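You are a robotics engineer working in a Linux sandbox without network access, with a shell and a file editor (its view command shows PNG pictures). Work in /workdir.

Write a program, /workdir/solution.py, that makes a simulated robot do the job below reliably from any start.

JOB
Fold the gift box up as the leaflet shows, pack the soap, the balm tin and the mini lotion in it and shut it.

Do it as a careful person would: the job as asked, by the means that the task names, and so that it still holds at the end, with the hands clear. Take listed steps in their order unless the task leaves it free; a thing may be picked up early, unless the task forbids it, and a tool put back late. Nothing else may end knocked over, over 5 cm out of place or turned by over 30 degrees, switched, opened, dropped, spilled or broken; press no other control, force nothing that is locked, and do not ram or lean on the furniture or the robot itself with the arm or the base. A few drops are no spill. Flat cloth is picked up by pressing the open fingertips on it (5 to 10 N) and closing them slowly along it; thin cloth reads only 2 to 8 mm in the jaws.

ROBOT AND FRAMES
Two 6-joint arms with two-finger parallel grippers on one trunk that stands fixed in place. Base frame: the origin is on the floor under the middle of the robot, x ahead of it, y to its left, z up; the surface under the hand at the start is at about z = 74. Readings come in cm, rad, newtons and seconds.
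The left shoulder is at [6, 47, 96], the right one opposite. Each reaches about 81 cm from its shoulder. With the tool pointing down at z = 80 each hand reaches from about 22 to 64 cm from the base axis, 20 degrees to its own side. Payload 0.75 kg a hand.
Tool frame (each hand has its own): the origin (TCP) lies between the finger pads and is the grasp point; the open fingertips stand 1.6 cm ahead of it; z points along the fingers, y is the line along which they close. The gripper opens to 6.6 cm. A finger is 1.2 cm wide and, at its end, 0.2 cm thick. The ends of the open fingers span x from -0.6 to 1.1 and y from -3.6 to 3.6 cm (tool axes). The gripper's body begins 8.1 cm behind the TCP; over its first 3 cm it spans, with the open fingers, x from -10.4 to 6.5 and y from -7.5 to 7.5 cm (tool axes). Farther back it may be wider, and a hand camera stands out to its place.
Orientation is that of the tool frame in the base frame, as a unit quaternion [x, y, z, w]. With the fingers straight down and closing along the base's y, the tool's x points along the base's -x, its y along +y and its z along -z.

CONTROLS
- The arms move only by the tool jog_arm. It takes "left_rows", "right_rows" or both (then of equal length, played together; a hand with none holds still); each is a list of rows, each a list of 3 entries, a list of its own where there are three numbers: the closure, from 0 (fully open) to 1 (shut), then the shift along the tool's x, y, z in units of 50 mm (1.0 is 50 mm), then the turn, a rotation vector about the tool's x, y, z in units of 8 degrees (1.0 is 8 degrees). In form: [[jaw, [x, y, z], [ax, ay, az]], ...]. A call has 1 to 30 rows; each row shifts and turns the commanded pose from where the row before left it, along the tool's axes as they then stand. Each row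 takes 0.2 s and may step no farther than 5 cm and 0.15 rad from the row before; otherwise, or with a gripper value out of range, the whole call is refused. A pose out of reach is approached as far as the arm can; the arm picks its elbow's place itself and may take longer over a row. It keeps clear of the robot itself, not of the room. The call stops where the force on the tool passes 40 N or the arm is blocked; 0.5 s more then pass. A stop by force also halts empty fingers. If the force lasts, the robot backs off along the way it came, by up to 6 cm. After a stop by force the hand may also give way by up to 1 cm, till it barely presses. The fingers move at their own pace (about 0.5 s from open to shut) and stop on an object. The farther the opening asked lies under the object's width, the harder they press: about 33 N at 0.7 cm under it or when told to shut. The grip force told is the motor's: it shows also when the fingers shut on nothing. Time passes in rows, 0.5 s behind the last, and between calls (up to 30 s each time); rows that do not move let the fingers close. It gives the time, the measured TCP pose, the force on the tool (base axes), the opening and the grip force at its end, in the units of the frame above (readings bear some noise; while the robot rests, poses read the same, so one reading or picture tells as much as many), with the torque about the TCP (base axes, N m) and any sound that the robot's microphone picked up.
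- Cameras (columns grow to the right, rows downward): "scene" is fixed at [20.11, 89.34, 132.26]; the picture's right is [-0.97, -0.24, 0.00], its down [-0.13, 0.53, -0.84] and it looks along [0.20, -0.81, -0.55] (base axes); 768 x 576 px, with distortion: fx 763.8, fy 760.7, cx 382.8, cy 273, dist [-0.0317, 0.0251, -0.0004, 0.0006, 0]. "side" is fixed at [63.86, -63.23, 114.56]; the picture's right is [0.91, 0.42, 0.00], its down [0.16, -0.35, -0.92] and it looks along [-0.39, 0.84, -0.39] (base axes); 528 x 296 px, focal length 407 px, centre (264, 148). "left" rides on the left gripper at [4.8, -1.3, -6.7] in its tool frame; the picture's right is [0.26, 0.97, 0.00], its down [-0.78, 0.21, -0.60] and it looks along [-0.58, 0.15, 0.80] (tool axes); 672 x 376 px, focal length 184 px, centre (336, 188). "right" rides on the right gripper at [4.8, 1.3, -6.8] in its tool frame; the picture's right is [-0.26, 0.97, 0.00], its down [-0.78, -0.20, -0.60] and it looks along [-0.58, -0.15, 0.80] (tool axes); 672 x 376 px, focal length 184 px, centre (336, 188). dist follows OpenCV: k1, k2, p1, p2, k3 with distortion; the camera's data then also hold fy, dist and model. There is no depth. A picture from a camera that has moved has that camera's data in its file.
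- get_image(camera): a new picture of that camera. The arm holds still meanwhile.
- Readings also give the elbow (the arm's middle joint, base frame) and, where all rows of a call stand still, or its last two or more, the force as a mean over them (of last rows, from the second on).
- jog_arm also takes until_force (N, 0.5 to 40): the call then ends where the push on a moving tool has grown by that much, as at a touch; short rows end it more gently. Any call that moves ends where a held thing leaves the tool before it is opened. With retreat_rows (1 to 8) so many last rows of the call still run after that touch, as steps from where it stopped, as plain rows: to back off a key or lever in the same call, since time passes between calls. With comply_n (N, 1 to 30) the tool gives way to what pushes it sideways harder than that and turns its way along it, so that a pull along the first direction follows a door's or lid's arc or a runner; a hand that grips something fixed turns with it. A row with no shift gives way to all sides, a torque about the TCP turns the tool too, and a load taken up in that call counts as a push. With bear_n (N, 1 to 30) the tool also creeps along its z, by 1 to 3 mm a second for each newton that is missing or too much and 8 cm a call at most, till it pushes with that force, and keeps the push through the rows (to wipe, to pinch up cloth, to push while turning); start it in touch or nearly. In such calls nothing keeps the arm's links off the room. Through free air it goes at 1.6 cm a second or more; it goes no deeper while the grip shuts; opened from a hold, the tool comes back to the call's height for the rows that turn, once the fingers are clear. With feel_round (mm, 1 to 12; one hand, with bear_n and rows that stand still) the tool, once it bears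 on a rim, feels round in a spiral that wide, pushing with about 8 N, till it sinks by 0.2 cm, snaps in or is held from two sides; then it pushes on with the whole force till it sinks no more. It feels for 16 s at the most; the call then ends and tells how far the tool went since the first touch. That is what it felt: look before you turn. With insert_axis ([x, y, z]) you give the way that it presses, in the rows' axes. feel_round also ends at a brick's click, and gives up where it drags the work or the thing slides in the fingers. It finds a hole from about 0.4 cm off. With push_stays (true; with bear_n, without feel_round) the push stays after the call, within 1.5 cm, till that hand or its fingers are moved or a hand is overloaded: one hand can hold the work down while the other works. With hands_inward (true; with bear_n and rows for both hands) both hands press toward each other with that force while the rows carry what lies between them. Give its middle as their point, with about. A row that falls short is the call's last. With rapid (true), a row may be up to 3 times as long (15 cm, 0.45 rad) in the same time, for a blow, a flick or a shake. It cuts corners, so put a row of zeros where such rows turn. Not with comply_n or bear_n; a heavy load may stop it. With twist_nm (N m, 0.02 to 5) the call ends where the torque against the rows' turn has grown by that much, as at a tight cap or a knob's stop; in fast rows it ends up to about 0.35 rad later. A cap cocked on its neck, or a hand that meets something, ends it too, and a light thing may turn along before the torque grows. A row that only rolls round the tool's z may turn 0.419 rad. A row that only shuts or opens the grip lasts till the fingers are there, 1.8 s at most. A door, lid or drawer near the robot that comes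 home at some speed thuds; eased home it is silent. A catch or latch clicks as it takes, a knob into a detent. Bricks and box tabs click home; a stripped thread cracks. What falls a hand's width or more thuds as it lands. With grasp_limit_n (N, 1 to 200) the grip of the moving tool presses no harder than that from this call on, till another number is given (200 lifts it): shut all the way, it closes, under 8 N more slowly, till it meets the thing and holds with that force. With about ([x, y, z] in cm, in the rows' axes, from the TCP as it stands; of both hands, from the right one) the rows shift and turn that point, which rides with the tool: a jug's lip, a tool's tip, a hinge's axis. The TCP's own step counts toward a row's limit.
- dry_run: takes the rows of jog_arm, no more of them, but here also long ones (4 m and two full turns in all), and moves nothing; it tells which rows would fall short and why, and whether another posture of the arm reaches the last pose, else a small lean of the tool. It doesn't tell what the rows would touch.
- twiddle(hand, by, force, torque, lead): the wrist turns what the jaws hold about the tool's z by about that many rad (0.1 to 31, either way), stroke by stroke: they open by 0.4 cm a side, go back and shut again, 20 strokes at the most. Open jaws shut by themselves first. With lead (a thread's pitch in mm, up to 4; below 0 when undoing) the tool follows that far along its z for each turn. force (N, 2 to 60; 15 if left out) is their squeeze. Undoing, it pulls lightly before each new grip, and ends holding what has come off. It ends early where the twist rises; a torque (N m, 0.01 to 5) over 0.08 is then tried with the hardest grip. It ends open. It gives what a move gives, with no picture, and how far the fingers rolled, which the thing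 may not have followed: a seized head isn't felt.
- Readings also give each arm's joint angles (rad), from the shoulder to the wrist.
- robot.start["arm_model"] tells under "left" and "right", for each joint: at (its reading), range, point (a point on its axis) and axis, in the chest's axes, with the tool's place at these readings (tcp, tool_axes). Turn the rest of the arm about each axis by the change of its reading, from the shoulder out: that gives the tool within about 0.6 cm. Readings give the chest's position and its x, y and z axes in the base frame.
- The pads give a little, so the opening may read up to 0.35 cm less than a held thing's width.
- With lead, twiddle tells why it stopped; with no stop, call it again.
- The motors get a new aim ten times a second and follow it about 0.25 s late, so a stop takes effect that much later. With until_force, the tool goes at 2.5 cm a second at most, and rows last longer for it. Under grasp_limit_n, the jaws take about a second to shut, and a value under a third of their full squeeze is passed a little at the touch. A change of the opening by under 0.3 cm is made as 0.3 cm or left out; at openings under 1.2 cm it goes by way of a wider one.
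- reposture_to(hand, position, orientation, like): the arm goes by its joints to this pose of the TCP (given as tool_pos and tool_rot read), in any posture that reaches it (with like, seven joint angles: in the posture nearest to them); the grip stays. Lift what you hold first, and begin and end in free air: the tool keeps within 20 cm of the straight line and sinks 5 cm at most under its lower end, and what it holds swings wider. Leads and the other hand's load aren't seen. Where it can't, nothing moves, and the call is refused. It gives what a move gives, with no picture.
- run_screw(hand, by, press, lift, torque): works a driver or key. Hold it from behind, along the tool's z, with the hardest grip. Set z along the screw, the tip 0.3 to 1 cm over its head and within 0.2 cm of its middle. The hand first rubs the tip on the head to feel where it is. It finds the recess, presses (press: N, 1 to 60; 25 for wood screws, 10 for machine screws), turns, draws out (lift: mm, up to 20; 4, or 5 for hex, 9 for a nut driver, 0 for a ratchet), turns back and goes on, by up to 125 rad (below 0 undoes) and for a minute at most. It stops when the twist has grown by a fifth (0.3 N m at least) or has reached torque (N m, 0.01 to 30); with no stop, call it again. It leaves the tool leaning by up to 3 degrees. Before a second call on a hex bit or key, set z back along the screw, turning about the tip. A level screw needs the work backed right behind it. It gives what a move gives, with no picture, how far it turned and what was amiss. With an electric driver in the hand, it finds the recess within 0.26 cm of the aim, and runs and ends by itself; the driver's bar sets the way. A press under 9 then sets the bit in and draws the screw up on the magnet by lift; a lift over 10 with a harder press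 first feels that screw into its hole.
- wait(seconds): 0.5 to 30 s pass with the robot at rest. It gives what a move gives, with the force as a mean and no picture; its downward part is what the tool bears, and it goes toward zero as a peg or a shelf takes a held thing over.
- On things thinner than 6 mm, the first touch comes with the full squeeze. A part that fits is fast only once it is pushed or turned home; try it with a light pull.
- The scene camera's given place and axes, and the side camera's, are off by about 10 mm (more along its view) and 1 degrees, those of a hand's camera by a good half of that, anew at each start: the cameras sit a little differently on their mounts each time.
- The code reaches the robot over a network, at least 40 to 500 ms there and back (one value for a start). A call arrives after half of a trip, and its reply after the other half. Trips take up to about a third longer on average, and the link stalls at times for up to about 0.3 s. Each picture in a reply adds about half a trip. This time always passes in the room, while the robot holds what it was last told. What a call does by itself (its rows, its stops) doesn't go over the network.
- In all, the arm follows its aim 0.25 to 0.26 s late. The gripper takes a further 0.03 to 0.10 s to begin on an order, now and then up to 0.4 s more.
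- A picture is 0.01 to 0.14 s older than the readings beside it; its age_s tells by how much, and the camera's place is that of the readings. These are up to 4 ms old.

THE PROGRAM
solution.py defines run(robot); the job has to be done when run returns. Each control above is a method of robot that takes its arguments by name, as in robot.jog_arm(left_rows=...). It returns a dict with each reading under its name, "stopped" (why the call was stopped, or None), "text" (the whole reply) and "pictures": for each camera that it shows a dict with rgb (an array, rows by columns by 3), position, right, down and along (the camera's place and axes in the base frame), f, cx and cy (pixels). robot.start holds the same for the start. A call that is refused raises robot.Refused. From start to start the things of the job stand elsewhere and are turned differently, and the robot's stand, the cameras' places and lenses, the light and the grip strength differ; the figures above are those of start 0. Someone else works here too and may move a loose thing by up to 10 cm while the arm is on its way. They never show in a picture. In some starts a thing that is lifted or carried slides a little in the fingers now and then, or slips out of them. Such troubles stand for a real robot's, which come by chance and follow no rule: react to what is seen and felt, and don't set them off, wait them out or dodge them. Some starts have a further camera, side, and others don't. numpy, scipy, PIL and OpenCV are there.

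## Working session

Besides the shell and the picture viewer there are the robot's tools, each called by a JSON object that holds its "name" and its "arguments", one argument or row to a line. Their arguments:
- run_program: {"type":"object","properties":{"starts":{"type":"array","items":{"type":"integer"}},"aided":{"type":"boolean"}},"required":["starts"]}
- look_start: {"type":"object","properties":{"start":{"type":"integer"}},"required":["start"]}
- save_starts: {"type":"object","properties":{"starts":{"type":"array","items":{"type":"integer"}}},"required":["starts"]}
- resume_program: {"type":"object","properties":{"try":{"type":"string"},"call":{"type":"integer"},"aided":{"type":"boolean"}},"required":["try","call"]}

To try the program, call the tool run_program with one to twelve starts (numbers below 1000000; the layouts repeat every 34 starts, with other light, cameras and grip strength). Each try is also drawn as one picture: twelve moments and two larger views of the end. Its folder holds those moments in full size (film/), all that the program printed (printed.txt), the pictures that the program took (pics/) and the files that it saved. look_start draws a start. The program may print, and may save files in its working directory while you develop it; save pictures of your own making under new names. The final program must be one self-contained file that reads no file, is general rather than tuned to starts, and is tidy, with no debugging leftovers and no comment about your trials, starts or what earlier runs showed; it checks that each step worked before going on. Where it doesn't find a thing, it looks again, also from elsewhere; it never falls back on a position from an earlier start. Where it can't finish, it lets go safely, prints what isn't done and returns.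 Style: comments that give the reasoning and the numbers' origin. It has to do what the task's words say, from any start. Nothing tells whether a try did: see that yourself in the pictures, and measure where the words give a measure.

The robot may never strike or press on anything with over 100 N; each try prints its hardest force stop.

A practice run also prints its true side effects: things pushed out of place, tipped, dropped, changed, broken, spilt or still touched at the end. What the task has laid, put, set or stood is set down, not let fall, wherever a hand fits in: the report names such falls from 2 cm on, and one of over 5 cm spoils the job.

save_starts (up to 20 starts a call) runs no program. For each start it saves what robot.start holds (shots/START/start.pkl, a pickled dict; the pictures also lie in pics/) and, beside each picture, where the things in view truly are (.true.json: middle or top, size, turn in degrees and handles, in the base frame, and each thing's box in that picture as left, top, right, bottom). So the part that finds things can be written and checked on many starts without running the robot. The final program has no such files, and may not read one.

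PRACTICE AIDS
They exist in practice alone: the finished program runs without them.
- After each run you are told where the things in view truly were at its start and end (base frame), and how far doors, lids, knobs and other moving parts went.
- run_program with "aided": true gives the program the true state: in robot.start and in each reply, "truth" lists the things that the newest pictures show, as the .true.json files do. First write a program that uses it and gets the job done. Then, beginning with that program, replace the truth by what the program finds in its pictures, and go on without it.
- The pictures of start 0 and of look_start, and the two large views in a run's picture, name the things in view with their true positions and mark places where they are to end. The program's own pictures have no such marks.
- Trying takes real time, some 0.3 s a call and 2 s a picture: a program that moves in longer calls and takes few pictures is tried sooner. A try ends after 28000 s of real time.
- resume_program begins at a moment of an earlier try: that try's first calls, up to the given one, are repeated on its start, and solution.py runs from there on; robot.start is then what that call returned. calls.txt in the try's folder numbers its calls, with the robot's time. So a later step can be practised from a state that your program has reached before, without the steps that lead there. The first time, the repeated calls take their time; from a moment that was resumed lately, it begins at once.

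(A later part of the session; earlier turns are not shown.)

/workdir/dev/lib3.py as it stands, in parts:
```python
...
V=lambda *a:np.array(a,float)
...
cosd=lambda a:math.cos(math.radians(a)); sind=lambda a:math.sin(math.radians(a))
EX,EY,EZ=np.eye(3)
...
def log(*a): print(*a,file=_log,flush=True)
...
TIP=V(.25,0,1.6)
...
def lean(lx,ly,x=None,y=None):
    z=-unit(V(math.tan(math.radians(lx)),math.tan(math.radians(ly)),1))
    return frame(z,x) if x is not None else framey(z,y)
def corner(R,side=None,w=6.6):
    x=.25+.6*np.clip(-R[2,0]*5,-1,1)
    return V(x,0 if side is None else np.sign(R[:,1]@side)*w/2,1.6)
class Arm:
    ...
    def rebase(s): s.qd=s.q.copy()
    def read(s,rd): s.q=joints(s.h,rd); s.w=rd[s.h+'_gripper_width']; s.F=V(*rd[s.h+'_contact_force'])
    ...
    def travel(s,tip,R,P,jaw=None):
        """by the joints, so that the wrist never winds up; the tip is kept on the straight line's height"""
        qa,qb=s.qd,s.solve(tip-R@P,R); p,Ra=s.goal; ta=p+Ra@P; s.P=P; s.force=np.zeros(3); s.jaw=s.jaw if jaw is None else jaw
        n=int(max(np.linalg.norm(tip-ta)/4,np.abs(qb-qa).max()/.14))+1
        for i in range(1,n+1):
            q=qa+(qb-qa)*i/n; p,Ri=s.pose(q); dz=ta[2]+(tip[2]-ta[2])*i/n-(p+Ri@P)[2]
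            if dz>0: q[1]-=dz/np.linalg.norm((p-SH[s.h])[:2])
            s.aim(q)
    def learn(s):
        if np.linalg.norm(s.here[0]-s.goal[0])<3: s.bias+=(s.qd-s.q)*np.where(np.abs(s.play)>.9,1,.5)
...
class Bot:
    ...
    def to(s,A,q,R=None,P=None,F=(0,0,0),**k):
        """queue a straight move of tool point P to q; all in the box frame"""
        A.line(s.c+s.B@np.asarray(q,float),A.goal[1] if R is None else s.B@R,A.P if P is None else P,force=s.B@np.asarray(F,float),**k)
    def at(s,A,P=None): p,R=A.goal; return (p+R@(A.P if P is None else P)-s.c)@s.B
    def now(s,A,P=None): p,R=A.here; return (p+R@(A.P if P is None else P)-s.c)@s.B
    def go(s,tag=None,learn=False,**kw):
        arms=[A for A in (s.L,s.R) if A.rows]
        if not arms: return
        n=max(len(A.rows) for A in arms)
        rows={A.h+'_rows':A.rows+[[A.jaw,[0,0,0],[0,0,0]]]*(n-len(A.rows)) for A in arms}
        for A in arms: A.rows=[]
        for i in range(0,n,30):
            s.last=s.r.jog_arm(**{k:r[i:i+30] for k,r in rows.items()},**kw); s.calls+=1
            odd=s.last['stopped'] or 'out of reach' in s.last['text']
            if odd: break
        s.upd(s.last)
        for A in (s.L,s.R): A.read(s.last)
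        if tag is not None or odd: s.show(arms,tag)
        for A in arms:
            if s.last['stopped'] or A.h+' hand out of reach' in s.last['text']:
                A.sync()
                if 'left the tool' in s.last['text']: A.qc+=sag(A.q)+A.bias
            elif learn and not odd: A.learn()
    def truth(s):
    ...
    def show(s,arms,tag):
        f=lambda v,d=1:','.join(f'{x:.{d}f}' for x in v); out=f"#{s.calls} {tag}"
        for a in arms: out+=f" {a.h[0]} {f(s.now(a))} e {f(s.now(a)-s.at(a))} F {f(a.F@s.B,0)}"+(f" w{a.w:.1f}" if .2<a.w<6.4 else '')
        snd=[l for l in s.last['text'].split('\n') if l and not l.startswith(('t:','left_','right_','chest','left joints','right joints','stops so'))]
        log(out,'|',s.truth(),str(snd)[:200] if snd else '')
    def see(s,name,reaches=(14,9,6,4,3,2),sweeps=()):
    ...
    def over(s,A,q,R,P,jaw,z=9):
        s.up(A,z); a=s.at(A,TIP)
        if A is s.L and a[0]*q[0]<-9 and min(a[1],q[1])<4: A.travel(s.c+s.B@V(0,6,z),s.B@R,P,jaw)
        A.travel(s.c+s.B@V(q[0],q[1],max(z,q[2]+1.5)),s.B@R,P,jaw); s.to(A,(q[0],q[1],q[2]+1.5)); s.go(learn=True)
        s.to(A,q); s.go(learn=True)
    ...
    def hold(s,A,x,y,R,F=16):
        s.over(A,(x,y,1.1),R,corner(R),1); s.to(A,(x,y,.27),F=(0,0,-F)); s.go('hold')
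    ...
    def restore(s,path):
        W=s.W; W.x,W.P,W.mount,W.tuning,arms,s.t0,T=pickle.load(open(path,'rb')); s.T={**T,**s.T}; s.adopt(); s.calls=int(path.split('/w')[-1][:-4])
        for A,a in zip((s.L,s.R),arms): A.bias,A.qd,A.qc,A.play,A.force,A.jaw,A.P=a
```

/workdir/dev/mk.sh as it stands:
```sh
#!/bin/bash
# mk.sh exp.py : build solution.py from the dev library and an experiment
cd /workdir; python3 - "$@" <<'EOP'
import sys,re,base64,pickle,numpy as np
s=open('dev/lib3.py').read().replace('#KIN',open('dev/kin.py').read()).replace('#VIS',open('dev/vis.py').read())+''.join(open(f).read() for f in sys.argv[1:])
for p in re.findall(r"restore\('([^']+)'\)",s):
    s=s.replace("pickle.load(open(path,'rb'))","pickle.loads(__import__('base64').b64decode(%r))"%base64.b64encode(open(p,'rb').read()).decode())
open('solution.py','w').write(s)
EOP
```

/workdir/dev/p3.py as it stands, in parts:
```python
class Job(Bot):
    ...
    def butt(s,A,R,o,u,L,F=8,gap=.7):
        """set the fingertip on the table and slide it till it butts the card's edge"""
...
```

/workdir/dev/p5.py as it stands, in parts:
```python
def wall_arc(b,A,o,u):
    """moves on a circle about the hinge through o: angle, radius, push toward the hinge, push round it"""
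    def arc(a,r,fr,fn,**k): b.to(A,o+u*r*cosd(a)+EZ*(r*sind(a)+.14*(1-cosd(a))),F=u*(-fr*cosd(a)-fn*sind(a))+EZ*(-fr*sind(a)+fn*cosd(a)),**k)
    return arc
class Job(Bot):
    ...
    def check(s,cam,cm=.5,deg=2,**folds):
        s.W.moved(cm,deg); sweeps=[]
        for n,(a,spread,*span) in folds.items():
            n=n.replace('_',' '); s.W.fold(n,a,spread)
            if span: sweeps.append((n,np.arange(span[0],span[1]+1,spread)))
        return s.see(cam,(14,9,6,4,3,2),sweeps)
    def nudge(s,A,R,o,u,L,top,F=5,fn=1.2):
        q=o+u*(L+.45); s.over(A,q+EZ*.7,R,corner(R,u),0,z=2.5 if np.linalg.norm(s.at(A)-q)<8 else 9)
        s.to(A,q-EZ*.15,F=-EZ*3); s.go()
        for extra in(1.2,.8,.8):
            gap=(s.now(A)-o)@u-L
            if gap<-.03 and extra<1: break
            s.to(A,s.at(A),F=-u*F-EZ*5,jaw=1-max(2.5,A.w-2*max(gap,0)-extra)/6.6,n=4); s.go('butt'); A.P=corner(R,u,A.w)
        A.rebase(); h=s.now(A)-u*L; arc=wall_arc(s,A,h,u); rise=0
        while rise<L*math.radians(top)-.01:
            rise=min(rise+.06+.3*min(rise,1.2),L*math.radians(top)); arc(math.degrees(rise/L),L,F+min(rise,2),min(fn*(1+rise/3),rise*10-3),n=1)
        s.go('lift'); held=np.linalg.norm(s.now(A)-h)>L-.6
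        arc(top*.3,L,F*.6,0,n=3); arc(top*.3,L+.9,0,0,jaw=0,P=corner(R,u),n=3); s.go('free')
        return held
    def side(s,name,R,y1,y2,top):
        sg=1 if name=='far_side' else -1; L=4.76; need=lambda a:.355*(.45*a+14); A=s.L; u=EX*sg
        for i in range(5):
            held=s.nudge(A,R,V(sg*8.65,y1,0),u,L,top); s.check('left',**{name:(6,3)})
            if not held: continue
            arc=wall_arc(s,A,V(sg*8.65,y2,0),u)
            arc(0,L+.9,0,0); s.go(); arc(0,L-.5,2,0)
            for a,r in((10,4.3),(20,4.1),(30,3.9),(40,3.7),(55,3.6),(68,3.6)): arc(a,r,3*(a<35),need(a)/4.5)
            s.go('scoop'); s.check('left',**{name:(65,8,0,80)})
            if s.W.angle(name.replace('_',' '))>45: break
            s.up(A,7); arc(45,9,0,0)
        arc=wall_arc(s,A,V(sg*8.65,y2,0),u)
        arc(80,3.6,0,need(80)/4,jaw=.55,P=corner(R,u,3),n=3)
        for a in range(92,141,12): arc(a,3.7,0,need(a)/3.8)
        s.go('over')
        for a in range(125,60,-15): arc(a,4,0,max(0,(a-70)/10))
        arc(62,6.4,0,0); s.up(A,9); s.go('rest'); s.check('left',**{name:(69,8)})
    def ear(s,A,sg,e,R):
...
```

```bash
cd /workdir; cat $(dev/L)/log.txt | cut -c1-170 | grep -v "ear80\|ear120"
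```

```text
cal [ 1.  -0.3  0.2 -2.1 -0.4 -1.8] [-0.    0.03 -0.28  0.17  0.   -0.7 ] [ 1.2  0.3 -0.6 -2.6 -1.3 -0.1] [-0.04 -0.01 -0.12  0.07 -0.01 -0.7 ] [-0.24 -0.02  0.  ]
#41 press l -0.3,12.1,0.2 e -0.3,0.1,-0.1 F -5,3,13 r -6.2,-14.7,0.1 e -0.2,-0.2,-0.2 F 0,-1,13 | 0.1,0.0,0.3  
#42 drag l 0.1,11.8,0.1 e 0.1,-0.2,-0.2 F 3,-3,-2 r -6.5,-14.4,0.3 e -0.5,0.1,0.1 F -5,-4,9 | 1.5,-1.0,-8.0  
#43 off l 0.3,11.9,10.2 e 0.3,-0.1,0.2 F -0,1,-2 r -5.9,-14.7,2.2 e 0.1,-0.2,-0.1 F 1,1,-2 | 1.6,-1.0,-8.0  
#44 see left n149 0.87  | 0.2,-0.0,0.1 
#47 hold r -0.9,-6.1,0.2 e 0.1,-0.1,-0.0 F -3,-5,25 | 0.3,0.2,0.1  
#48 see left n137 0.90  | 0.2,-0.0,0.1 
#53 butt l 14.1,-2.0,-0.0 e 0.2,-0.0,0.1 F 5,0,10 w5.0 | 0.2,-0.0,0.1  
#54 lift l 11.0,-2.6,1.5 e -1.6,-0.5,-1.2 F 5,-2,-2 w5.0 | 0.2,-0.0,0.1  
#55 free l 14.2,-1.9,1.0 e 0.1,0.2,-0.1 F -0,-0,0 | 0.2,-0.0,0.1  
#56 see left n104 0.88  | -0.0,-0.0,0.1 
#60 butt l 14.3,-1.6,-0.4 e 0.5,0.4,-0.2 F 4,3,5 w4.4 | -0.2,0.1,1.1  
#61 lift l 12.5,-0.9,1.7 e -0.0,0.7,-0.7 F 14,-1,-3 w4.4 | -0.6,0.3,3.1 fs=22 
#62 free l 13.6,-1.9,0.3 e -0.5,-0.3,-0.5 F 1,-0,-0 | -0.7,0.3,3.1 fs=4 
#63 see left n100 0.95 fs=5 | -0.1,-0.0,0.4 fs=4
#65 scoop l 10.4,1.1,3.6 e 0.4,0.1,0.2 F 8,-0,-0 | -0.3,0.1,1.4 fs=66 
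#66 see left n91 0.98 fs=70 | -0.0,-0.2,0.2 fs=66
#67 over l 6.0,0.8,2.7 e 0.2,-0.2,0.0 F 9,-3,2 w3.1 | -0.0,-0.2,0.2 fbe=-3 ffe=-3 fs=137 
#68 rest l 10.0,0.4,8.8 e -0.2,-0.1,-0.2 F 1,0,-2 w3.0 | -0.0,-0.2,0.2 fs=70 
#69 see left n156 0.97 fs=75 | -0.1,-0.1,-0.2 fs=70
#73 butt l -14.2,-1.0,-0.3 e -0.3,0.0,-0.1 F -14,9,20 w5.0 | -0.1,-0.1,-0.2 fs=70 
#74 lift l -11.1,-0.6,2.8 e 1.5,0.5,0.4 F -1,0,-2 w4.8 | 0.2,-0.1,-1.2 fs=70 
#75 free l -13.8,-0.8,1.0 e 0.4,0.2,0.2 F 2,-1,-2 | 0.2,-0.1,-1.2 fs=70 
#76 see left n68 0.99 fs=75 | 0.1,0.1,-0.2 fs=70
#80 butt l -14.5,-0.9,-0.3 e -0.7,0.1,-0.1 F -9,4,11 w4.2 | 0.1,0.1,-0.2 fs=70 
#81 lift l -11.8,-0.8,2.7 e 0.8,0.2,0.3 F -0,0,-2 w4.1 | 0.1,0.1,-0.2 fs=70 
#82 free l -14.4,-1.0,1.0 e -0.2,-0.1,0.2 F -1,0,-2 | 0.1,0.1,-0.2 fs=70 
#83 see left n70 0.97 fs=75 | 0.1,0.0,-0.1 fs=70
#85 scoop l -9.8,1.9,3.8 e 0.2,-0.1,0.4 F 0,-0,-2 | 0.1,0.0,-0.1 fs=70 
#86 see left n84 1.00 fs=75 | 0.1,0.1,-0.1 fs=70
#90 butt l -14.4,-0.9,-0.3 e -0.6,0.1,-0.2 F -10,5,10 w4.3 | 0.1,0.1,-0.1 fs=70 
#91 lift l -11.3,-0.4,2.7 e 1.2,0.5,0.3 F -1,-0,-3 w4.2 | 0.2,0.1,-0.1 fs=70 
#92 free l -13.9,-0.7,0.9 e 0.2,0.3,0.1 F -1,-0,-2 | 0.2,0.1,-0.1 fs=70 
#93 see left n64 1.00 fs=75 | 0.2,0.1,0.0 fs=70
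#97 butt l -14.4,-0.9,-0.3 e -0.6,0.1,-0.1 F -14,11,18 w4.8 | 0.2,0.1,0.0 fs=70 
#98 butt l -13.5,-1.0,-0.2 e -0.6,0.0,-0.2 F -15,9,19 w3.9 | 0.2,0.0,0.0 fs=70 
#99 lift l -11.0,-0.6,2.8 e 1.4,0.4,0.3 F -0,0,-2 w3.7 | 0.3,0.0,0.0 fs=70 
#100 free l -13.7,-0.9,1.1 e 0.2,0.1,0.2 F -1,0,-2 | 0.3,0.0,0.0 fs=70 
#101 see left n61 0.94 fs=75 | 0.2,0.0,0.2 fs=70
#105 butt l -14.7,-0.8,-0.2 e -0.9,0.2,-0.1 F -2,1,4 w4.6 | 0.2,0.1,0.2 fs=70 ['stopped in row 4 (left hand): the force on the tool passed its limit at 46 N (the readings
#106 butt l -13.3,-1.1,-0.0 e 0.5,-0.2,0.1 F -1,1,-1 w3.1 | 0.9,-0.1,0.2 fs=70 
#107 lift l -10.3,-1.4,3.6 e 1.5,-0.3,0.9 F -0,-0,-2 w3.1 | 1.2,-0.2,-0.8 fs=70 
#108 free l -13.0,-1.8,1.8 e 0.3,-0.7,0.7 F -1,-1,-3 | 1.2,-0.2,-0.8 fs=70 
#109 see left n55 0.89 fs=75 ns=4 | 0.2,0.0,-0.1 fs=70
#111 scoop l -9.1,1.5,4.3 e 0.9,-0.5,0.9 F -1,-0,-2 | 0.2,0.0,-0.1 fs=70 
#112 see left n84 0.98 fs=75 | 0.2,0.0,-0.1 fs=70
#113 over l -5.1,1.8,3.0 e 0.7,-0.2,0.3 F -2,0,2 w3.0 | 0.1,0.0,-0.1 fs=70 
#114 rest l -10.3,1.0,9.6 e -0.0,-0.5,0.6 F -0,-0,-3 w3.0 | 0.1,0.0,-0.1 fs=70 
#115 see left n67 0.99 fs=75 ns=73 | 0.1,-0.0,0.0 fs=70
#118 hold r 0.6,-13.1,1.7 e 0.6,0.9,1.4 F 2,-0,1 | 0.1,-0.0,0.0 fs=70 
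#119 see left n79 0.91 fs=74 ns=74 | 0.1,-0.0,-0.0 fs=70
#124 pinch l -8.5,3.3,3.0 e 0.5,0.1,0.6 F -0,1,-2 w1.3 | 0.1,-0.0,-0.0 fs=70 
#125 rest l -8.7,9.2,8.6 e -0.1,0.2,0.1 F -1,-1,-2 | 0.1,-0.0,-0.0 fs=70 
#126 see left n96 1.00 fs=74 ns=67 nbe=3 | 0.1,-0.0,-0.0 fs=70
#131 pinch l 9.1,2.6,2.5 e 0.1,-0.6,0.1 F 1,0,-3 w1.3 | -5.2,-2.5,1.0 fs=70 
#132 rest l 8.8,8.5,8.4 e 0.2,-0.5,-0.1 F -1,-1,-2 | -5.2,-2.5,1.0 fs=70 
#133 see left n45 0.83 fs=67 fbe=96 ns=67 nbe=3 | -4.4,-0.5,-0.6 fs=70
```

```bash
cd /workdir
python3 - <<'EOF'
s=open('dev/lib3.py').read()
s=s.replace("""        for A in arms:
            if s.last['stopped'] or A.h+' hand out of reach' in s.last['text']:""","""        for A in (s.L,s.R):
            if s.last['stopped'] and (A in arms or 'force' in s.last['stopped']) or A.h+' hand out of reach' in s.last['text']:""")
s=s.replace("elif learn and not odd: A.learn()","elif learn and not odd and A in arms: A.learn()\n        return not odd")
s=s.replace("str(snd)[:200]","str(snd)[:400]")
open('dev/lib3.py','w').write(s)
s=open('dev/p5.py').read()
a=s.index("    def nudge"); b=s.index("            arc=wall_arc(s,A,V(sg*8.65,y2,0),u)")
s=s[:a]+'''    def butt(s,A,R,o,u,L,F):
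        q=o+u*(L+.45); s.over(A,q+EZ*.7,R,corner(R,u),0,z=2.5 if np.linalg.norm(s.at(A)-q)<8 else 9)
        s.to(A,q-EZ*.15,F=-EZ*2); s.go()
        for extra in(1.2,.8,.8):
            gap=(s.now(A)-o)@u-L
            if gap<-.03 and extra<1: break
            q=s.at(A); q[2]=max(q[2],s.now(A)[2]-.05)
            s.to(A,q,F=-u*F-EZ*3,jaw=1-max(2.5,A.w-2*max(gap,0)-extra)/6.6,n=4); s.go(); A.P=corner(R,u,A.w); s.show([A],'butt')
        A.rebase(); h=s.now(A)-u*L
        return h,wall_arc(s,A,h,u)
    def nudge(s,A,R,o,u,L,top,F=6,fn=1.2):
        h,arc=s.butt(A,R,o,u,L,F); rise=0
        while rise<L*math.radians(top)-.01:
            rise=min(rise+.1+.6*min(rise,.8),L*math.radians(top)); arc(math.degrees(rise/L),L,F+min(rise,2),min(fn*(1+rise/3),rise*10-2),n=1)
        s.go('lift'); held=np.linalg.norm(s.now(A)-h)>L-.5; rest=max(3,.55*top-4)
        arc(rest,L,F*.6,0,n=3); arc(rest,L+.9,0,0,jaw=0,P=corner(R,u),n=3); s.go('free')
        return held
    def side(s,name,R,y1,y2):
        sg=1 if name=='far_side' else -1; L=4.76; need=lambda a:.355*(.45*a+14); A=s.L; u=EX*sg; top=14
        for i in range(8):
            held=s.nudge(A,R,V(sg*8.65,y1,0),u,L,top); s.check('left',**{name:(4,3)})
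            if not held: top=max(14,top-4); continue
            if top<20: top+=10; continue
'''+s[b:]
open('dev/p5.py','w').write(s)
EOF
cat > dev/e19.py <<'EOF'
def run(robot):
    b=Job(robot); L,R=b.L,b.R; b.restore('runs/028_start33/w69.pkl')
    L.travel(b.c+b.B@V(-13.5,9,7),b.B@lean(-9,36,x=-EY),TIP,0)
    b.side('near_side',lean(-9,36,x=-EY),-1,2)
    b.hold(R,0,-14,lean(-5,-42,x=-EY),22); b.check('left')
    for sg,e,lx,ly in((-1,1,-10,0),(1,1,15,10),(1,-1,5,15),(-1,-1,-5,14)):
        b.ear(L,sg,e,lean(lx,ly,x=-EY)); n='far' if sg>0 else 'near'; b.check('left',**{n+'_side':(67,6),n+('_back' if e>0 else '_front')+'_ear':(88,8,0,100)})
    b.check('scene')
EOF
dev/mk.sh dev/p5.py dev/e19.py; grep -o "stopped in row 4.*" runs/028_start33/log.txt
```

```text
stopped in row 4 (left hand): the force on the tool passed its limit at 46 N (the readings are from after the stop); the commanded pose is now the measured one']
```

{"name": "resume_program", "arguments": {
  "try": "028_start33",
  "call": 69,
  "aided": true
}}

```text
start 33: the program crashed; ended at 203 s after 67 calls; force stops 0; side effects: gift inner is still touched; picture: runs/029_start33/film.png
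truly, at the start (base frame, cm): gift box middle [36.6, 10.9, 74.1], turned -13.0 degrees; soap middle [41.5, -20.7, 75.9], turned 107.0 degrees; gift box inside top [36.7, 11.1, 74.3], turned -13.0 degrees; balm tin middle [50.0, -18.1, 75.8], turned 91.0 degrees; mini lotion middle [58.8, -17.5, 75.9], turned -174.0 degrees; gift box front wall middle [34.5, 1.8, 74.1], turned to -0.0 degrees (shut 90.0, open 0.0); gift box left side middle [25.9, 13.5, 74.1], turned to 0.0 degrees (shut 90.0, open 0.0); gift box wall top middle [33.8, -0.8, 74.1], turned to -0.0 degrees (shut 90.0, open 0.0); gift box back wall middle [38.8, 20.0, 74.1], turned to -0.0 degrees (shut 90.0, open 0.0); gift box left front ear middle [23.7, 4.2, 74.1], turned to -0.0 degrees (shut 90.0, open 0.0); gift box inner wall middle [33.2, -3.5, 74.1], turned to 0.0 degrees (shut 90.0, open 0.0); gift box left back ear middle [28.0, 22.5, 74.1], turned to 0.0 degrees (shut 90.0, open 0.0); gift box right side middle [47.4, 8.4, 74.1], turned to 0.0 degrees (shut 90.0, open 0.0); gift box right front ear middle [45.2, -0.9, 74.1], turned to -0.0 degrees (shut 90.0, open 0.0); gift box right back ear middle [49.5, 17.4, 74.1], turned to 0.0 degrees (shut 90.0, open 0.0); gift box lid middle [40.8, 28.5, 74.1], turned to -0.0 degrees (shut 90.0, open 0.0)
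truly, at the end (base frame, cm): gift box middle [42.0, 20.1, 74.2], turned -3.0 degrees; soap middle [41.5, -20.7, 75.9], turned 107.0 degrees; gift box inside top [42.0, 20.3, 74.3], turned -3.0 degrees; balm tin middle [50.0, -18.1, 75.8], turned 91.0 degrees; mini lotion middle [58.8, -17.5, 75.9], turned -174.0 degrees; gift box inner wall middle [41.4, 5.4, 74.1], turned to 0.7 degrees (shut 90.0, open 0.0); gift box wall top middle [41.5, 8.1, 74.1], turned to -0.6 degrees (shut 90.0, open 0.0); gift box front wall middle [41.6, 10.8, 74.2], turned to -0.0 degrees (shut 90.0, open 0.0); gift box right back ear middle [49.4, 26.4, 77.4], turned to 89.6 degrees (shut 90.0, open 0.0); gift box left front ear middle [31.9, 11.1, 76.3], turned to -0.6 degrees (shut 90.0, open 0.0); gift box right front ear middle [51.2, 10.2, 76.4], turned to -0.8 degrees (shut 90.0, open 0.0); gift box right side middle [51.6, 19.7, 76.4], turned to 67.1 degrees (shut 90.0, open 0.0); gift box back wall middle [42.5, 29.4, 74.2], turned to -0.4 degrees (shut 90.0, open 0.0); gift box right lid wing middle [52.9, 38.1, 74.2], turned to 0.1 degrees (shut 90.0, open 0.0); gift box lid middle [42.9, 38.2, 74.1], turned to 0.3 degrees (shut 90.0, open 0.0); gift box left back ear middle [35.2, 27.0, 77.5], turned to 89.4 degrees (shut 90.0, open 0.0)
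truly, parts that move: gift box front wall turns from 90 (shut) to 0 (open) degrees: -0 at the start, -0.1 to 0.4 on the way, -0 at the end; gift box left side turns from 90 (shut) to 0 (open) degrees: 0 at the start, 0 to 138 on the way, 65.7 at the end; gift box wall top turns from 90 (shut) to 0 (open) degrees: -0 at the start, -0.6 to -0 on the way, -0.6 at the end; gift box back wall turns from 90 (shut) to 0 (open) degrees: -0 at the start, -0.6 to -0 on the way, -0.4 at the end; gift box left front ear turns from 90 (shut) to 0 (open) degrees: -0 at the start, -4.9 to 0.1 on the way, -0.6 at the end; gift box inner wall turns from 90 (shut) to 0 (open) degrees: 0 at the start, 0 to 0.8 on the way, 0.7 at the end; gift box left back ear turns from 90 (shut) to 0 (open) degrees: 0 at the start, -4.8 to 167.9 on the way, 89.4 at the end; gift box right side turns from 90 (shut) to 0 (open) degrees: 0 at the start, -0.1 to 136.6 on the way, 67.1 at the end
Traceback (most recent call last):
  File "solution.py", line 413, in run
    b.ear(L,sg,e,lean(lx,ly,x=-EY)); n='far' if sg>0 else 'near'; b.check('left',**{n+'_side':(67,6),n+('_back' if e>0 else '_front')+'_ear':(88,8,0,100)})
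    ~~~~~^^^^^^^^^^^^^^^^^^^^^^^^^^
  File "solution.py", line 401, in ear
    s.over(A,M*V(12.8,11,z),R,TIP,1)
    ~~~~~~^^^^^^^^^^^^^^^^^^^^^^^^^^
  File "solution.py", line 314, in over
    A.travel(s.c+s.B@V(q[0],q[1],max(z,q[2]+1.5)),s.B@R,P,jaw); s.to(A,(q[0],q[1],q[2]+1.5)); s.go(learn=True)
    ~~~~~~~~^^^^^^^^^^^^^^^^^^^^^^^^^^^^^^^^^^^^^^^^^^^^^^^^^^
  File "solution.py", line 250, in travel
    qa,qb=s.qd,s.solve(tip-R@P,R); p,Ra=s.goal; ta=p+Ra@P; s.P=P; s.force=np.zeros(3); s.jaw=s.jaw if jaw is None else jaw
               ~~~~~~~^^^^^^^^^^^
  File "solution.py", line 233, in solve
    if q is None: raise Stuck(f'the {s.h} hand cannot reach {p}')
                  ^^^^^^^^^^^^^^^^^^^^^^^^^^^^^^^^^^^^^^^^^^^^^^^
<run_path>.Stuck: the left hand cannot reach [54.67  9.4  84.44]
```

```bash
cd /workdir; cat $(dev/L)/log.txt | cut -c1-170 | grep -v "ear80\|ear120"
```

```text
#73 butt l -13.2,-1.1,-0.1 e -0.3,-0.1,-0.1 F -14,7,12 w4.8 | 0.1,-0.1,-0.2 fs=70 
#74 lift l -12.9,-0.9,1.0 e 0.2,0.2,-0.1 F -6,2,-3 w4.8 | 0.4,-0.2,-1.2 fs=70 ns=14 
#75 free l -13.5,-1.1,0.6 e 0.7,-0.0,0.3 F 2,-1,-3 | 0.5,-0.2,-1.2 fs=70 
#76 see left n71 0.99 fs=75 | 0.2,0.1,0.2 fs=70
#80 butt l -13.4,-0.9,-0.1 e -0.4,0.1,-0.1 F -11,7,14 w4.9 | 0.2,0.1,0.2 fs=70 
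#81 butt l -13.1,-0.9,-0.2 e -0.4,0.1,-0.2 F -12,8,15 w4.3 | 0.2,0.0,0.2 fs=70 
#82 lift l -11.6,-0.6,2.1 e 1.2,0.3,0.3 F -0,0,-2 w4.1 | 0.2,0.0,0.2 fs=70 
#83 free l -13.9,-0.9,0.9 e 0.1,-0.0,0.2 F 0,0,-1 | 0.2,0.0,0.2 fs=70 
#84 see left n70 1.00 fs=75 | 0.1,-0.1,0.3 fs=70
#88 butt l -13.1,-0.9,-0.2 e -0.2,0.1,-0.2 F -8,0,2 w4.8 | 0.3,-0.1,-0.7 fs=70 
#89 lift l -11.3,-0.6,1.9 e 1.6,0.4,0.5 F -0,1,-2 w4.7 | 0.4,-0.1,-0.7 fs=70 
#90 free l -13.9,-0.9,0.8 e 0.1,0.1,0.3 F 4,-1,-3 | 0.4,-0.1,-0.7 fs=70 
#91 see left n73 0.97 fs=75 | 0.2,-0.0,-0.0 fs=70
#95 butt l -13.1,-1.0,-0.1 e -0.3,0.0,-0.1 F -10,4,7 w4.6 | 0.2,-0.0,-0.0 fs=70 
#96 lift l -11.4,-0.4,1.8 e 1.5,0.5,0.6 F 0,1,-2 w4.4 | 0.3,-0.1,-0.0 fs=70 
#97 free l -13.2,-0.9,0.7 e 0.8,0.1,0.3 F 2,-1,-2 | 0.3,-0.1,-0.0 fs=70 
#98 see left n57 1.00 fs=75 | 0.2,0.0,0.4 fs=70
#102 butt l -13.1,-1.0,-0.1 e -0.2,-0.0,-0.1 F -12,6,9 w4.8 | 0.2,0.0,0.4 fs=70 
#103 lift l -13.0,-0.9,0.9 e 0.0,0.1,-0.1 F -6,-1,-5 w4.7 | 0.3,0.0,-0.6 fs=70 ns=13 
#104 free l -13.8,-1.2,0.6 e 0.2,-0.2,0.3 F 1,0,-2 | 0.4,0.0,-0.6 fs=70 
#105 see left n70 1.00 fs=75 | 0.2,0.1,-0.4 fs=70
#109 butt l -13.2,-1.0,-0.1 e -0.3,-0.0,-0.1 F -12,6,11 w4.6 | 0.2,0.0,-0.4 fs=70 
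#110 lift l -12.8,-0.9,1.7 e -0.1,0.1,-0.2 F -9,0,-4 w4.6 | 0.2,0.0,-0.4 fs=70 ns=22 
#111 free l -13.9,-0.9,0.9 e 0.1,0.1,0.1 F -1,1,-3 | 0.3,0.0,-0.4 fs=70 ns=7 
#112 see left n60 1.00 fs=75 ns=5 | 0.1,0.1,0.0 fs=70 ns=7
#114 scoop l -10.1,1.9,3.8 e -0.1,-0.1,0.3 F -5,1,-0 | 0.3,-0.0,-1.0 fs=70 ns=67 
#115 see left n68 1.00 fs=75 ns=71 | 0.0,0.1,-0.3 fs=70 ns=68
#116 over l -5.7,2.1,2.6 e 0.1,0.1,-0.0 F -6,2,10 w3.0 | 0.1,0.1,-0.3 fs=70 nbe=-5 nfe=-5 ns=138 
#117 rest l -10.3,1.6,9.1 e -0.1,0.1,0.1 F -1,0,-2 w2.9 | 0.1,0.1,-0.3 fs=70 ns=69 
#118 see left n115 0.97 fs=74 ns=73 | 0.2,0.1,-0.1 fs=70 ns=69
#121 hold r 0.0,-14.3,0.2 e 0.0,-0.3,-0.1 F -1,-2,23 | 0.1,0.1,-0.1 fs=70 ns=69 
#122 see left n125 0.97 fs=74 ns=72 | 0.1,0.1,-0.1 fs=70 ns=69
#127 pinch l -9.0,3.0,2.6 e 0.0,-0.2,0.2 F -0,0,-4 w1.4 | 0.1,0.1,-0.1 fs=70 nbe=168 ns=71 
#128 rest l -8.6,9.0,8.7 e -0.0,0.0,0.2 F -0,0,-2 | 0.1,0.1,-0.1 fs=70 nbe=90 ns=66 
#129 see left n115 0.98 fs=74 ns=69 nbe=100 | 0.2,-0.0,-0.1 fs=70 nbe=90 ns=66
#134 pinch l 8.7,2.5,2.1 e -0.3,-0.7,-0.3 F 1,-1,-3 w1.4 | 0.1,-0.0,-0.1 T1 fbe=168 fs=76 nbe=89 ns=66 
#135 rest l 8.5,8.8,8.1 e -0.1,-0.2,-0.4 F 1,1,-2 | 0.1,-0.0,-0.1 fbe=90 fs=67 nbe=89 ns=66 
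#136 see left n152 0.94 fs=71 fbe=88 ns=69 nbe=100 | -0.0,-0.2,-0.2 fbe=90 fs=67 nbe=89 ns=66
```

```bash
cd /workdir; cat > dev/e19.py <<'EOF'
def run(robot):
    b=Job(robot); L,R=b.L,b.R; b.restore('runs/028_start33/w69.pkl'); A=L; u=-EX; Ln=4.76
    L.travel(b.c+b.B@V(-13.5,9,7),b.B@lean(-9,36,x=-EY),TIP,0)
    for k,(F,fn) in enumerate(((6,1.5),(6,1.5),(8,.5))):
        h,arc=b.butt(A,lean(-9,36,x=-EY),V(-8.65,-1,0),u,Ln,6)
        for grp in ((1,3,6),(10,),(13,),(16,),(19,),(22,),(26,),(30,)):
            for a in grp: arc(a,Ln,F,min(fn,a/2-1),n=1)
            b.go(); n=b.now(A); t=b.T['near side']['now']; e=V(*b.T['gift box']['centre'])-b.c-V(*b.t0[:2],0); d=n-V(-8.65,0,-.02)-V(*(e@b.B)[:2],0)
            log(a,n,(A.F@b.B).round(0),'ns',t,'in wall: r %.2f n %.2f'%(-d[0]*cosd(t)+d[2]*sind(t),d[0]*sind(t)+d[2]*cosd(t)),np.degrees(A.q).round(1))
            if t<a-8: break
        arc(-3,Ln,3,-2,n=3); arc(0,Ln+1,0,0); b.go(); b.check('left',near_side=(3,3))
EOF
dev/mk.sh dev/p5.py dev/e19.py
```

```text
(no output)
```

{"name": "resume_program", "arguments": {
  "try": "028_start33",
  "call": 69,
  "aided": true
}}

```text
start 33: the program ran to its end; ended at 140 s after 31 calls; force stops 0; side effects: gift is still touched; picture: runs/030_start33/film.png
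truly, at the start (base frame, cm): gift box middle [36.6, 10.9, 74.1], turned -13.0 degrees; soap middle [41.5, -20.7, 75.9], turned 107.0 degrees; gift box inside top [36.7, 11.1, 74.3], turned -13.0 degrees; balm tin middle [50.0, -18.1, 75.8], turned 91.0 degrees; mini lotion middle [58.8, -17.5, 75.9], turned -174.0 degrees; gift box front wall middle [34.5, 1.8, 74.1], turned to -0.0 degrees (shut 90.0, open 0.0); gift box left side middle [25.9, 13.5, 74.1], turned to 0.0 degrees (shut 90.0, open 0.0); gift box wall top middle [33.8, -0.8, 74.1], turned to -0.0 degrees (shut 90.0, open 0.0); gift box back wall middle [38.8, 20.0, 74.1], turned to -0.0 degrees (shut 90.0, open 0.0); gift box left front ear middle [23.7, 4.2, 74.1], turned to -0.0 degrees (shut 90.0, open 0.0); gift box inner wall middle [33.2, -3.5, 74.1], turned to 0.0 degrees (shut 90.0, open 0.0); gift box left back ear middle [28.0, 22.5, 74.1], turned to 0.0 degrees (shut 90.0, open 0.0); gift box right side middle [47.4, 8.4, 74.1], turned to 0.0 degrees (shut 90.0, open 0.0); gift box right front ear middle [45.2, -0.9, 74.1], turned to -0.0 degrees (shut 90.0, open 0.0); gift box right back ear middle [49.5, 17.4, 74.1], turned to 0.0 degrees (shut 90.0, open 0.0); gift box lid middle [40.8, 28.5, 74.1], turned to -0.0 degrees (shut 90.0, open 0.0)
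truly, at the end (base frame, cm): gift box middle [41.2, 20.5, 74.1], turned 0.0 degrees; soap middle [41.5, -20.7, 75.9], turned 107.0 degrees; gift box inside top [41.2, 20.6, 74.3], turned 0.0 degrees; balm tin middle [50.0, -18.1, 75.8], turned 91.0 degrees; mini lotion middle [58.8, -17.5, 75.9], turned -174.0 degrees; gift box left side middle [30.1, 20.4, 74.1], turned to 0.0 degrees (shut 90.0, open 0.0); gift box front wall middle [41.2, 11.1, 74.2], turned to 0.3 degrees (shut 90.0, open 0.0); gift box wall top middle [41.2, 8.4, 74.2], turned to -0.1 degrees (shut 90.0, open 0.0); gift box inner wall middle [41.3, 5.7, 74.2], turned to 0.1 degrees (shut 90.0, open 0.0); gift box left front ear middle [30.2, 10.9, 74.2], turned to 0.1 degrees (shut 90.0, open 0.0); gift box left back ear middle [30.1, 29.7, 74.2], turned to 0.1 degrees (shut 90.0, open 0.0); gift box right front ear middle [50.8, 11.0, 76.4], turned to -0.8 degrees (shut 90.0, open 0.0); gift box right side middle [50.7, 20.5, 76.4], turned to 69.8 degrees (shut 90.0, open 0.0); gift box back wall middle [41.2, 29.8, 74.1], turned to -0.0 degrees (shut 90.0, open 0.0); gift box left lid wing middle [31.1, 38.9, 74.2], turned to 0.1 degrees (shut 90.0, open 0.0); gift box right back ear middle [50.7, 29.8, 76.4], turned to -0.8 degrees (shut 90.0, open 0.0)
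truly, parts that move: gift box front wall turns from 90 (shut) to 0 (open) degrees: -0 at the start, -0 to 0.3 on the way, 0.3 at the end; gift box left side turns from 90 (shut) to 0 (open) degrees: 0 at the start, 0 to 13.8 on the way, 0 at the end; gift box wall top turns from 90 (shut) to 0 (open) degrees: -0 at the start, -0.1 to -0 on the way, -0.1 at the end; gift box back wall turns from 90 (shut) to 0 (open) degrees: -0 at the start, -0.3 to -0 on the way, -0 at the end; gift box left front ear turns from 90 (shut) to 0 (open) degrees: -0 at the start, -0 to 0.1 on the way, 0.1 at the end; gift box inner wall turns from 90 (shut) to 0 (open) degrees: 0 at the start, 0 to 0.1 on the way, 0.1 at the end; gift box left back ear turns from 90 (shut) to 0 (open) degrees: 0 at the start, 0 to 0.1 on the way, 0.1 at the end; gift box right side turns from 90 (shut) to 0 (open) degrees: 0 at the start, 0 to 70 on the way, 69.8 at the end
```

```bash
cd /workdir; cat $(dev/L)/log.txt | cut -c1-170 | grep -v "ear80\|ear120"
```

```text
#73 butt l -13.3,-1.1,-0.1 e -0.3,-0.1,-0.1 F -12,3,9 w4.9 | -0.0,-0.1,-0.2 fs=70 
6 [-13.26  -1.1    0.46] [-7.  1. -4.] ns 6.4 in wall: r 4.73 n -0.05 [ -36.7   23.4  139.3 -112.7   26.5   -9.8]
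10 [-13.18  -1.1    0.7 ] [-6.  1. -5.] ns 9.8 in wall: r 4.68 n -0.08 [ -36.7   22.8  139.3 -111.9   26.2  -10.6]
13 [-13.09  -1.08   1.02] [-6. -1. -4.] ns 13.8 in wall: r 4.65 n -0.07 [ -36.5   22.2  139.3 -110.5   26.1  -12.1]
16 [-11.64  -0.78   1.74] [-0.  1. -2.] ns 0.0 in wall: r 3.18 n 1.76 [ -34.9   21.   138.6 -109.2   25.4  -14. ]
#79 see left n67 1.00 fs=75 | 0.2,0.2,0.0 fs=70
#83 butt l -13.2,-1.2,-0.1 e -0.2,-0.2,-0.1 F -11,6,10 w4.8 | 0.2,0.2,0.0 fs=70 
6 [-13.14  -1.18   0.23] [-7.  2. -4.] ns 4.3 in wall: r 4.69 n -0.10 [ -37.5   24.   138.7 -114.1   26.1   -9. ]
10 [-13.08  -1.16   0.54] [-6.  1. -4.] ns 8.2 in wall: r 4.75 n -0.12 [ -37.6   23.2  138.8 -113.4   25.5  -10.2]
13 [-13.03  -1.18   0.84] [-5.  1. -5.] ns 11.3 in wall: r 4.74 n -0.07 [ -37.6   22.6  138.8 -112.3   25.2  -11.5]
16 [-11.98  -1.23   1.67] [ 1.  1. -3.] ns 0.0 in wall: r 3.62 n 1.69 [ -36.5   21.4  138.3 -111.3   25.2  -12.9]
#89 see left n57 1.00 fs=75 | 0.1,0.2,0.1 fs=70
#93 butt l -13.2,-1.0,-0.1 e -0.2,0.0,-0.1 F -11,6,13 w4.8 | 0.1,0.2,0.1 fs=70 
6 [-13.06  -0.93   0.23] [-6. -1. -4.] ns 4.4 in wall: r 4.74 n -0.11 [ -36.9   24.   138.8 -114.5   26.3   -8. ]
10 [-12.95  -0.94   0.49] [-6. -1. -5.] ns 7.2 in wall: r 4.66 n -0.07 [ -36.8   23.5  138.9 -114.    26.2   -8.7]
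13 [-12.99  -0.91   0.78] [-5. -2. -5.] ns 10.7 in wall: r 4.74 n -0.08 [ -36.8   22.8  139.  -112.7   25.9  -10.2]
16 [-12.99  -0.87   1.  ] [-5. -2. -4.] ns 12.3 in wall: r 4.78 n -0.00 [ -36.7   22.3  139.  -111.4   25.6  -11.8]
19 [-11.69  -0.57   1.65] [ 0.  0. -3.] ns 0.0 in wall: r 3.38 n 1.67 [ -35.1   21.3  138.4 -110.1   25.2  -13.4]
#100 see left n60 1.00 fs=75 | 0.1,0.2,-0.2 fs=70
```

```bash
cd /workdir
python3 - <<'EOF'
s=open('dev/p5.py').read()
a=s.index("    def nudge"); b=s.index("            arc=wall_arc(s,A,V(sg*8.65,y2,0),u)")
s=s[:a]+'''    def brace(s,A,F):
        s.to(A,s.at(A),F=V(F[0],F[1],(A.force)[2]),n=3)
    def nudge(s,A,R,o,u,L,top,F=11,fn=1.2):
        h,arc=s.butt(A,R,o,u,L,5); rise=0; other=s.L if A is s.R else s.R; s.brace(other,u*F*.5); arc(0,L,F*.7,-3,n=1)
        while rise<L*math.radians(top)-.01:
            rise=min(rise+.1+.4*min(rise,.8),L*math.radians(top)); arc(math.degrees(rise/L),L,F*min(1,.7+rise*.3),min(fn*(1+rise/3),rise*10-2),n=1)
        s.go('lift'); held=np.linalg.norm(s.now(A)-h)>L-.8; rest=max(3,.55*top-4)
        s.brace(other,(0,0)); arc(rest,L,F*.4,0,n=4); arc(rest,L+.9,0,0,jaw=0,P=corner(R,u),n=3); s.go('free')
        return held
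    def side(s,name,R,y1,y2):
        sg=1 if name=='far_side' else -1; L=4.76; need=lambda a:.355*(.45*a+14); A=s.L; u=EX*sg; top=24
        for i in range(8):
            held=s.nudge(A,R,V(sg*8.65,y1,0),u,L,top); s.check('left',**{name:(4,3)})
            if not held: top=max(14,top-5); continue
            if top<17: top+=10; continue
'''+s[b:]
open('dev/p5.py','w').write(s)
EOF
cat > dev/e19.py <<'EOF'
def run(robot):
    b=Job(robot); L,R=b.L,b.R; b.restore('runs/028_start33/w69.pkl')
    L.travel(b.c+b.B@V(-13.5,9,7),b.B@lean(-9,36,x=-EY),TIP,0)
    b.side('near_side',lean(-9,36,x=-EY),-4.5,2)
    b.hold(R,0,-14,lean(-5,-42,x=-EY),22); b.check('left')
    for sg,e,lx,ly in((-1,1,-10,0),(1,1,15,10),(1,-1,-5,18),(-1,-1,-5,14)):
        b.ear(L,sg,e,lean(lx,ly,x=-EY)); n='far' if sg>0 else 'near'; b.check('left',**{n+'_side':(67,6),n+('_back' if e>0 else '_front')+'_ear':(88,8,0,100)})
    b.check('scene')
EOF
dev/mk.sh dev/p5.py dev/e19.py;  python3 dev/mock.py 33 | tr '\n' ';'; rm -f w*.pkl
```

```text
33 69 None {'gg': 0.5} 15/19 [-7. -4. 15.];33 73 lift {'rq4': 1.9, 'rtab': 2.0, 'gg': 1.6} 8/9 [-9. -5. 15.];33 74 free {'rq4': 1.9, 'rtab': 2.0, 'gg': 1.7} 0/7 [-8. -4. 15.];33 79 None {'rq4': 1.9, 'rtab': 2.0};33 83 None {'lplat': 1.7};33 89 None {'lleaf': 1.9};33 102 ear80 {'gg': 1.7} 1/16 [ -4. -13.  16.];
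```

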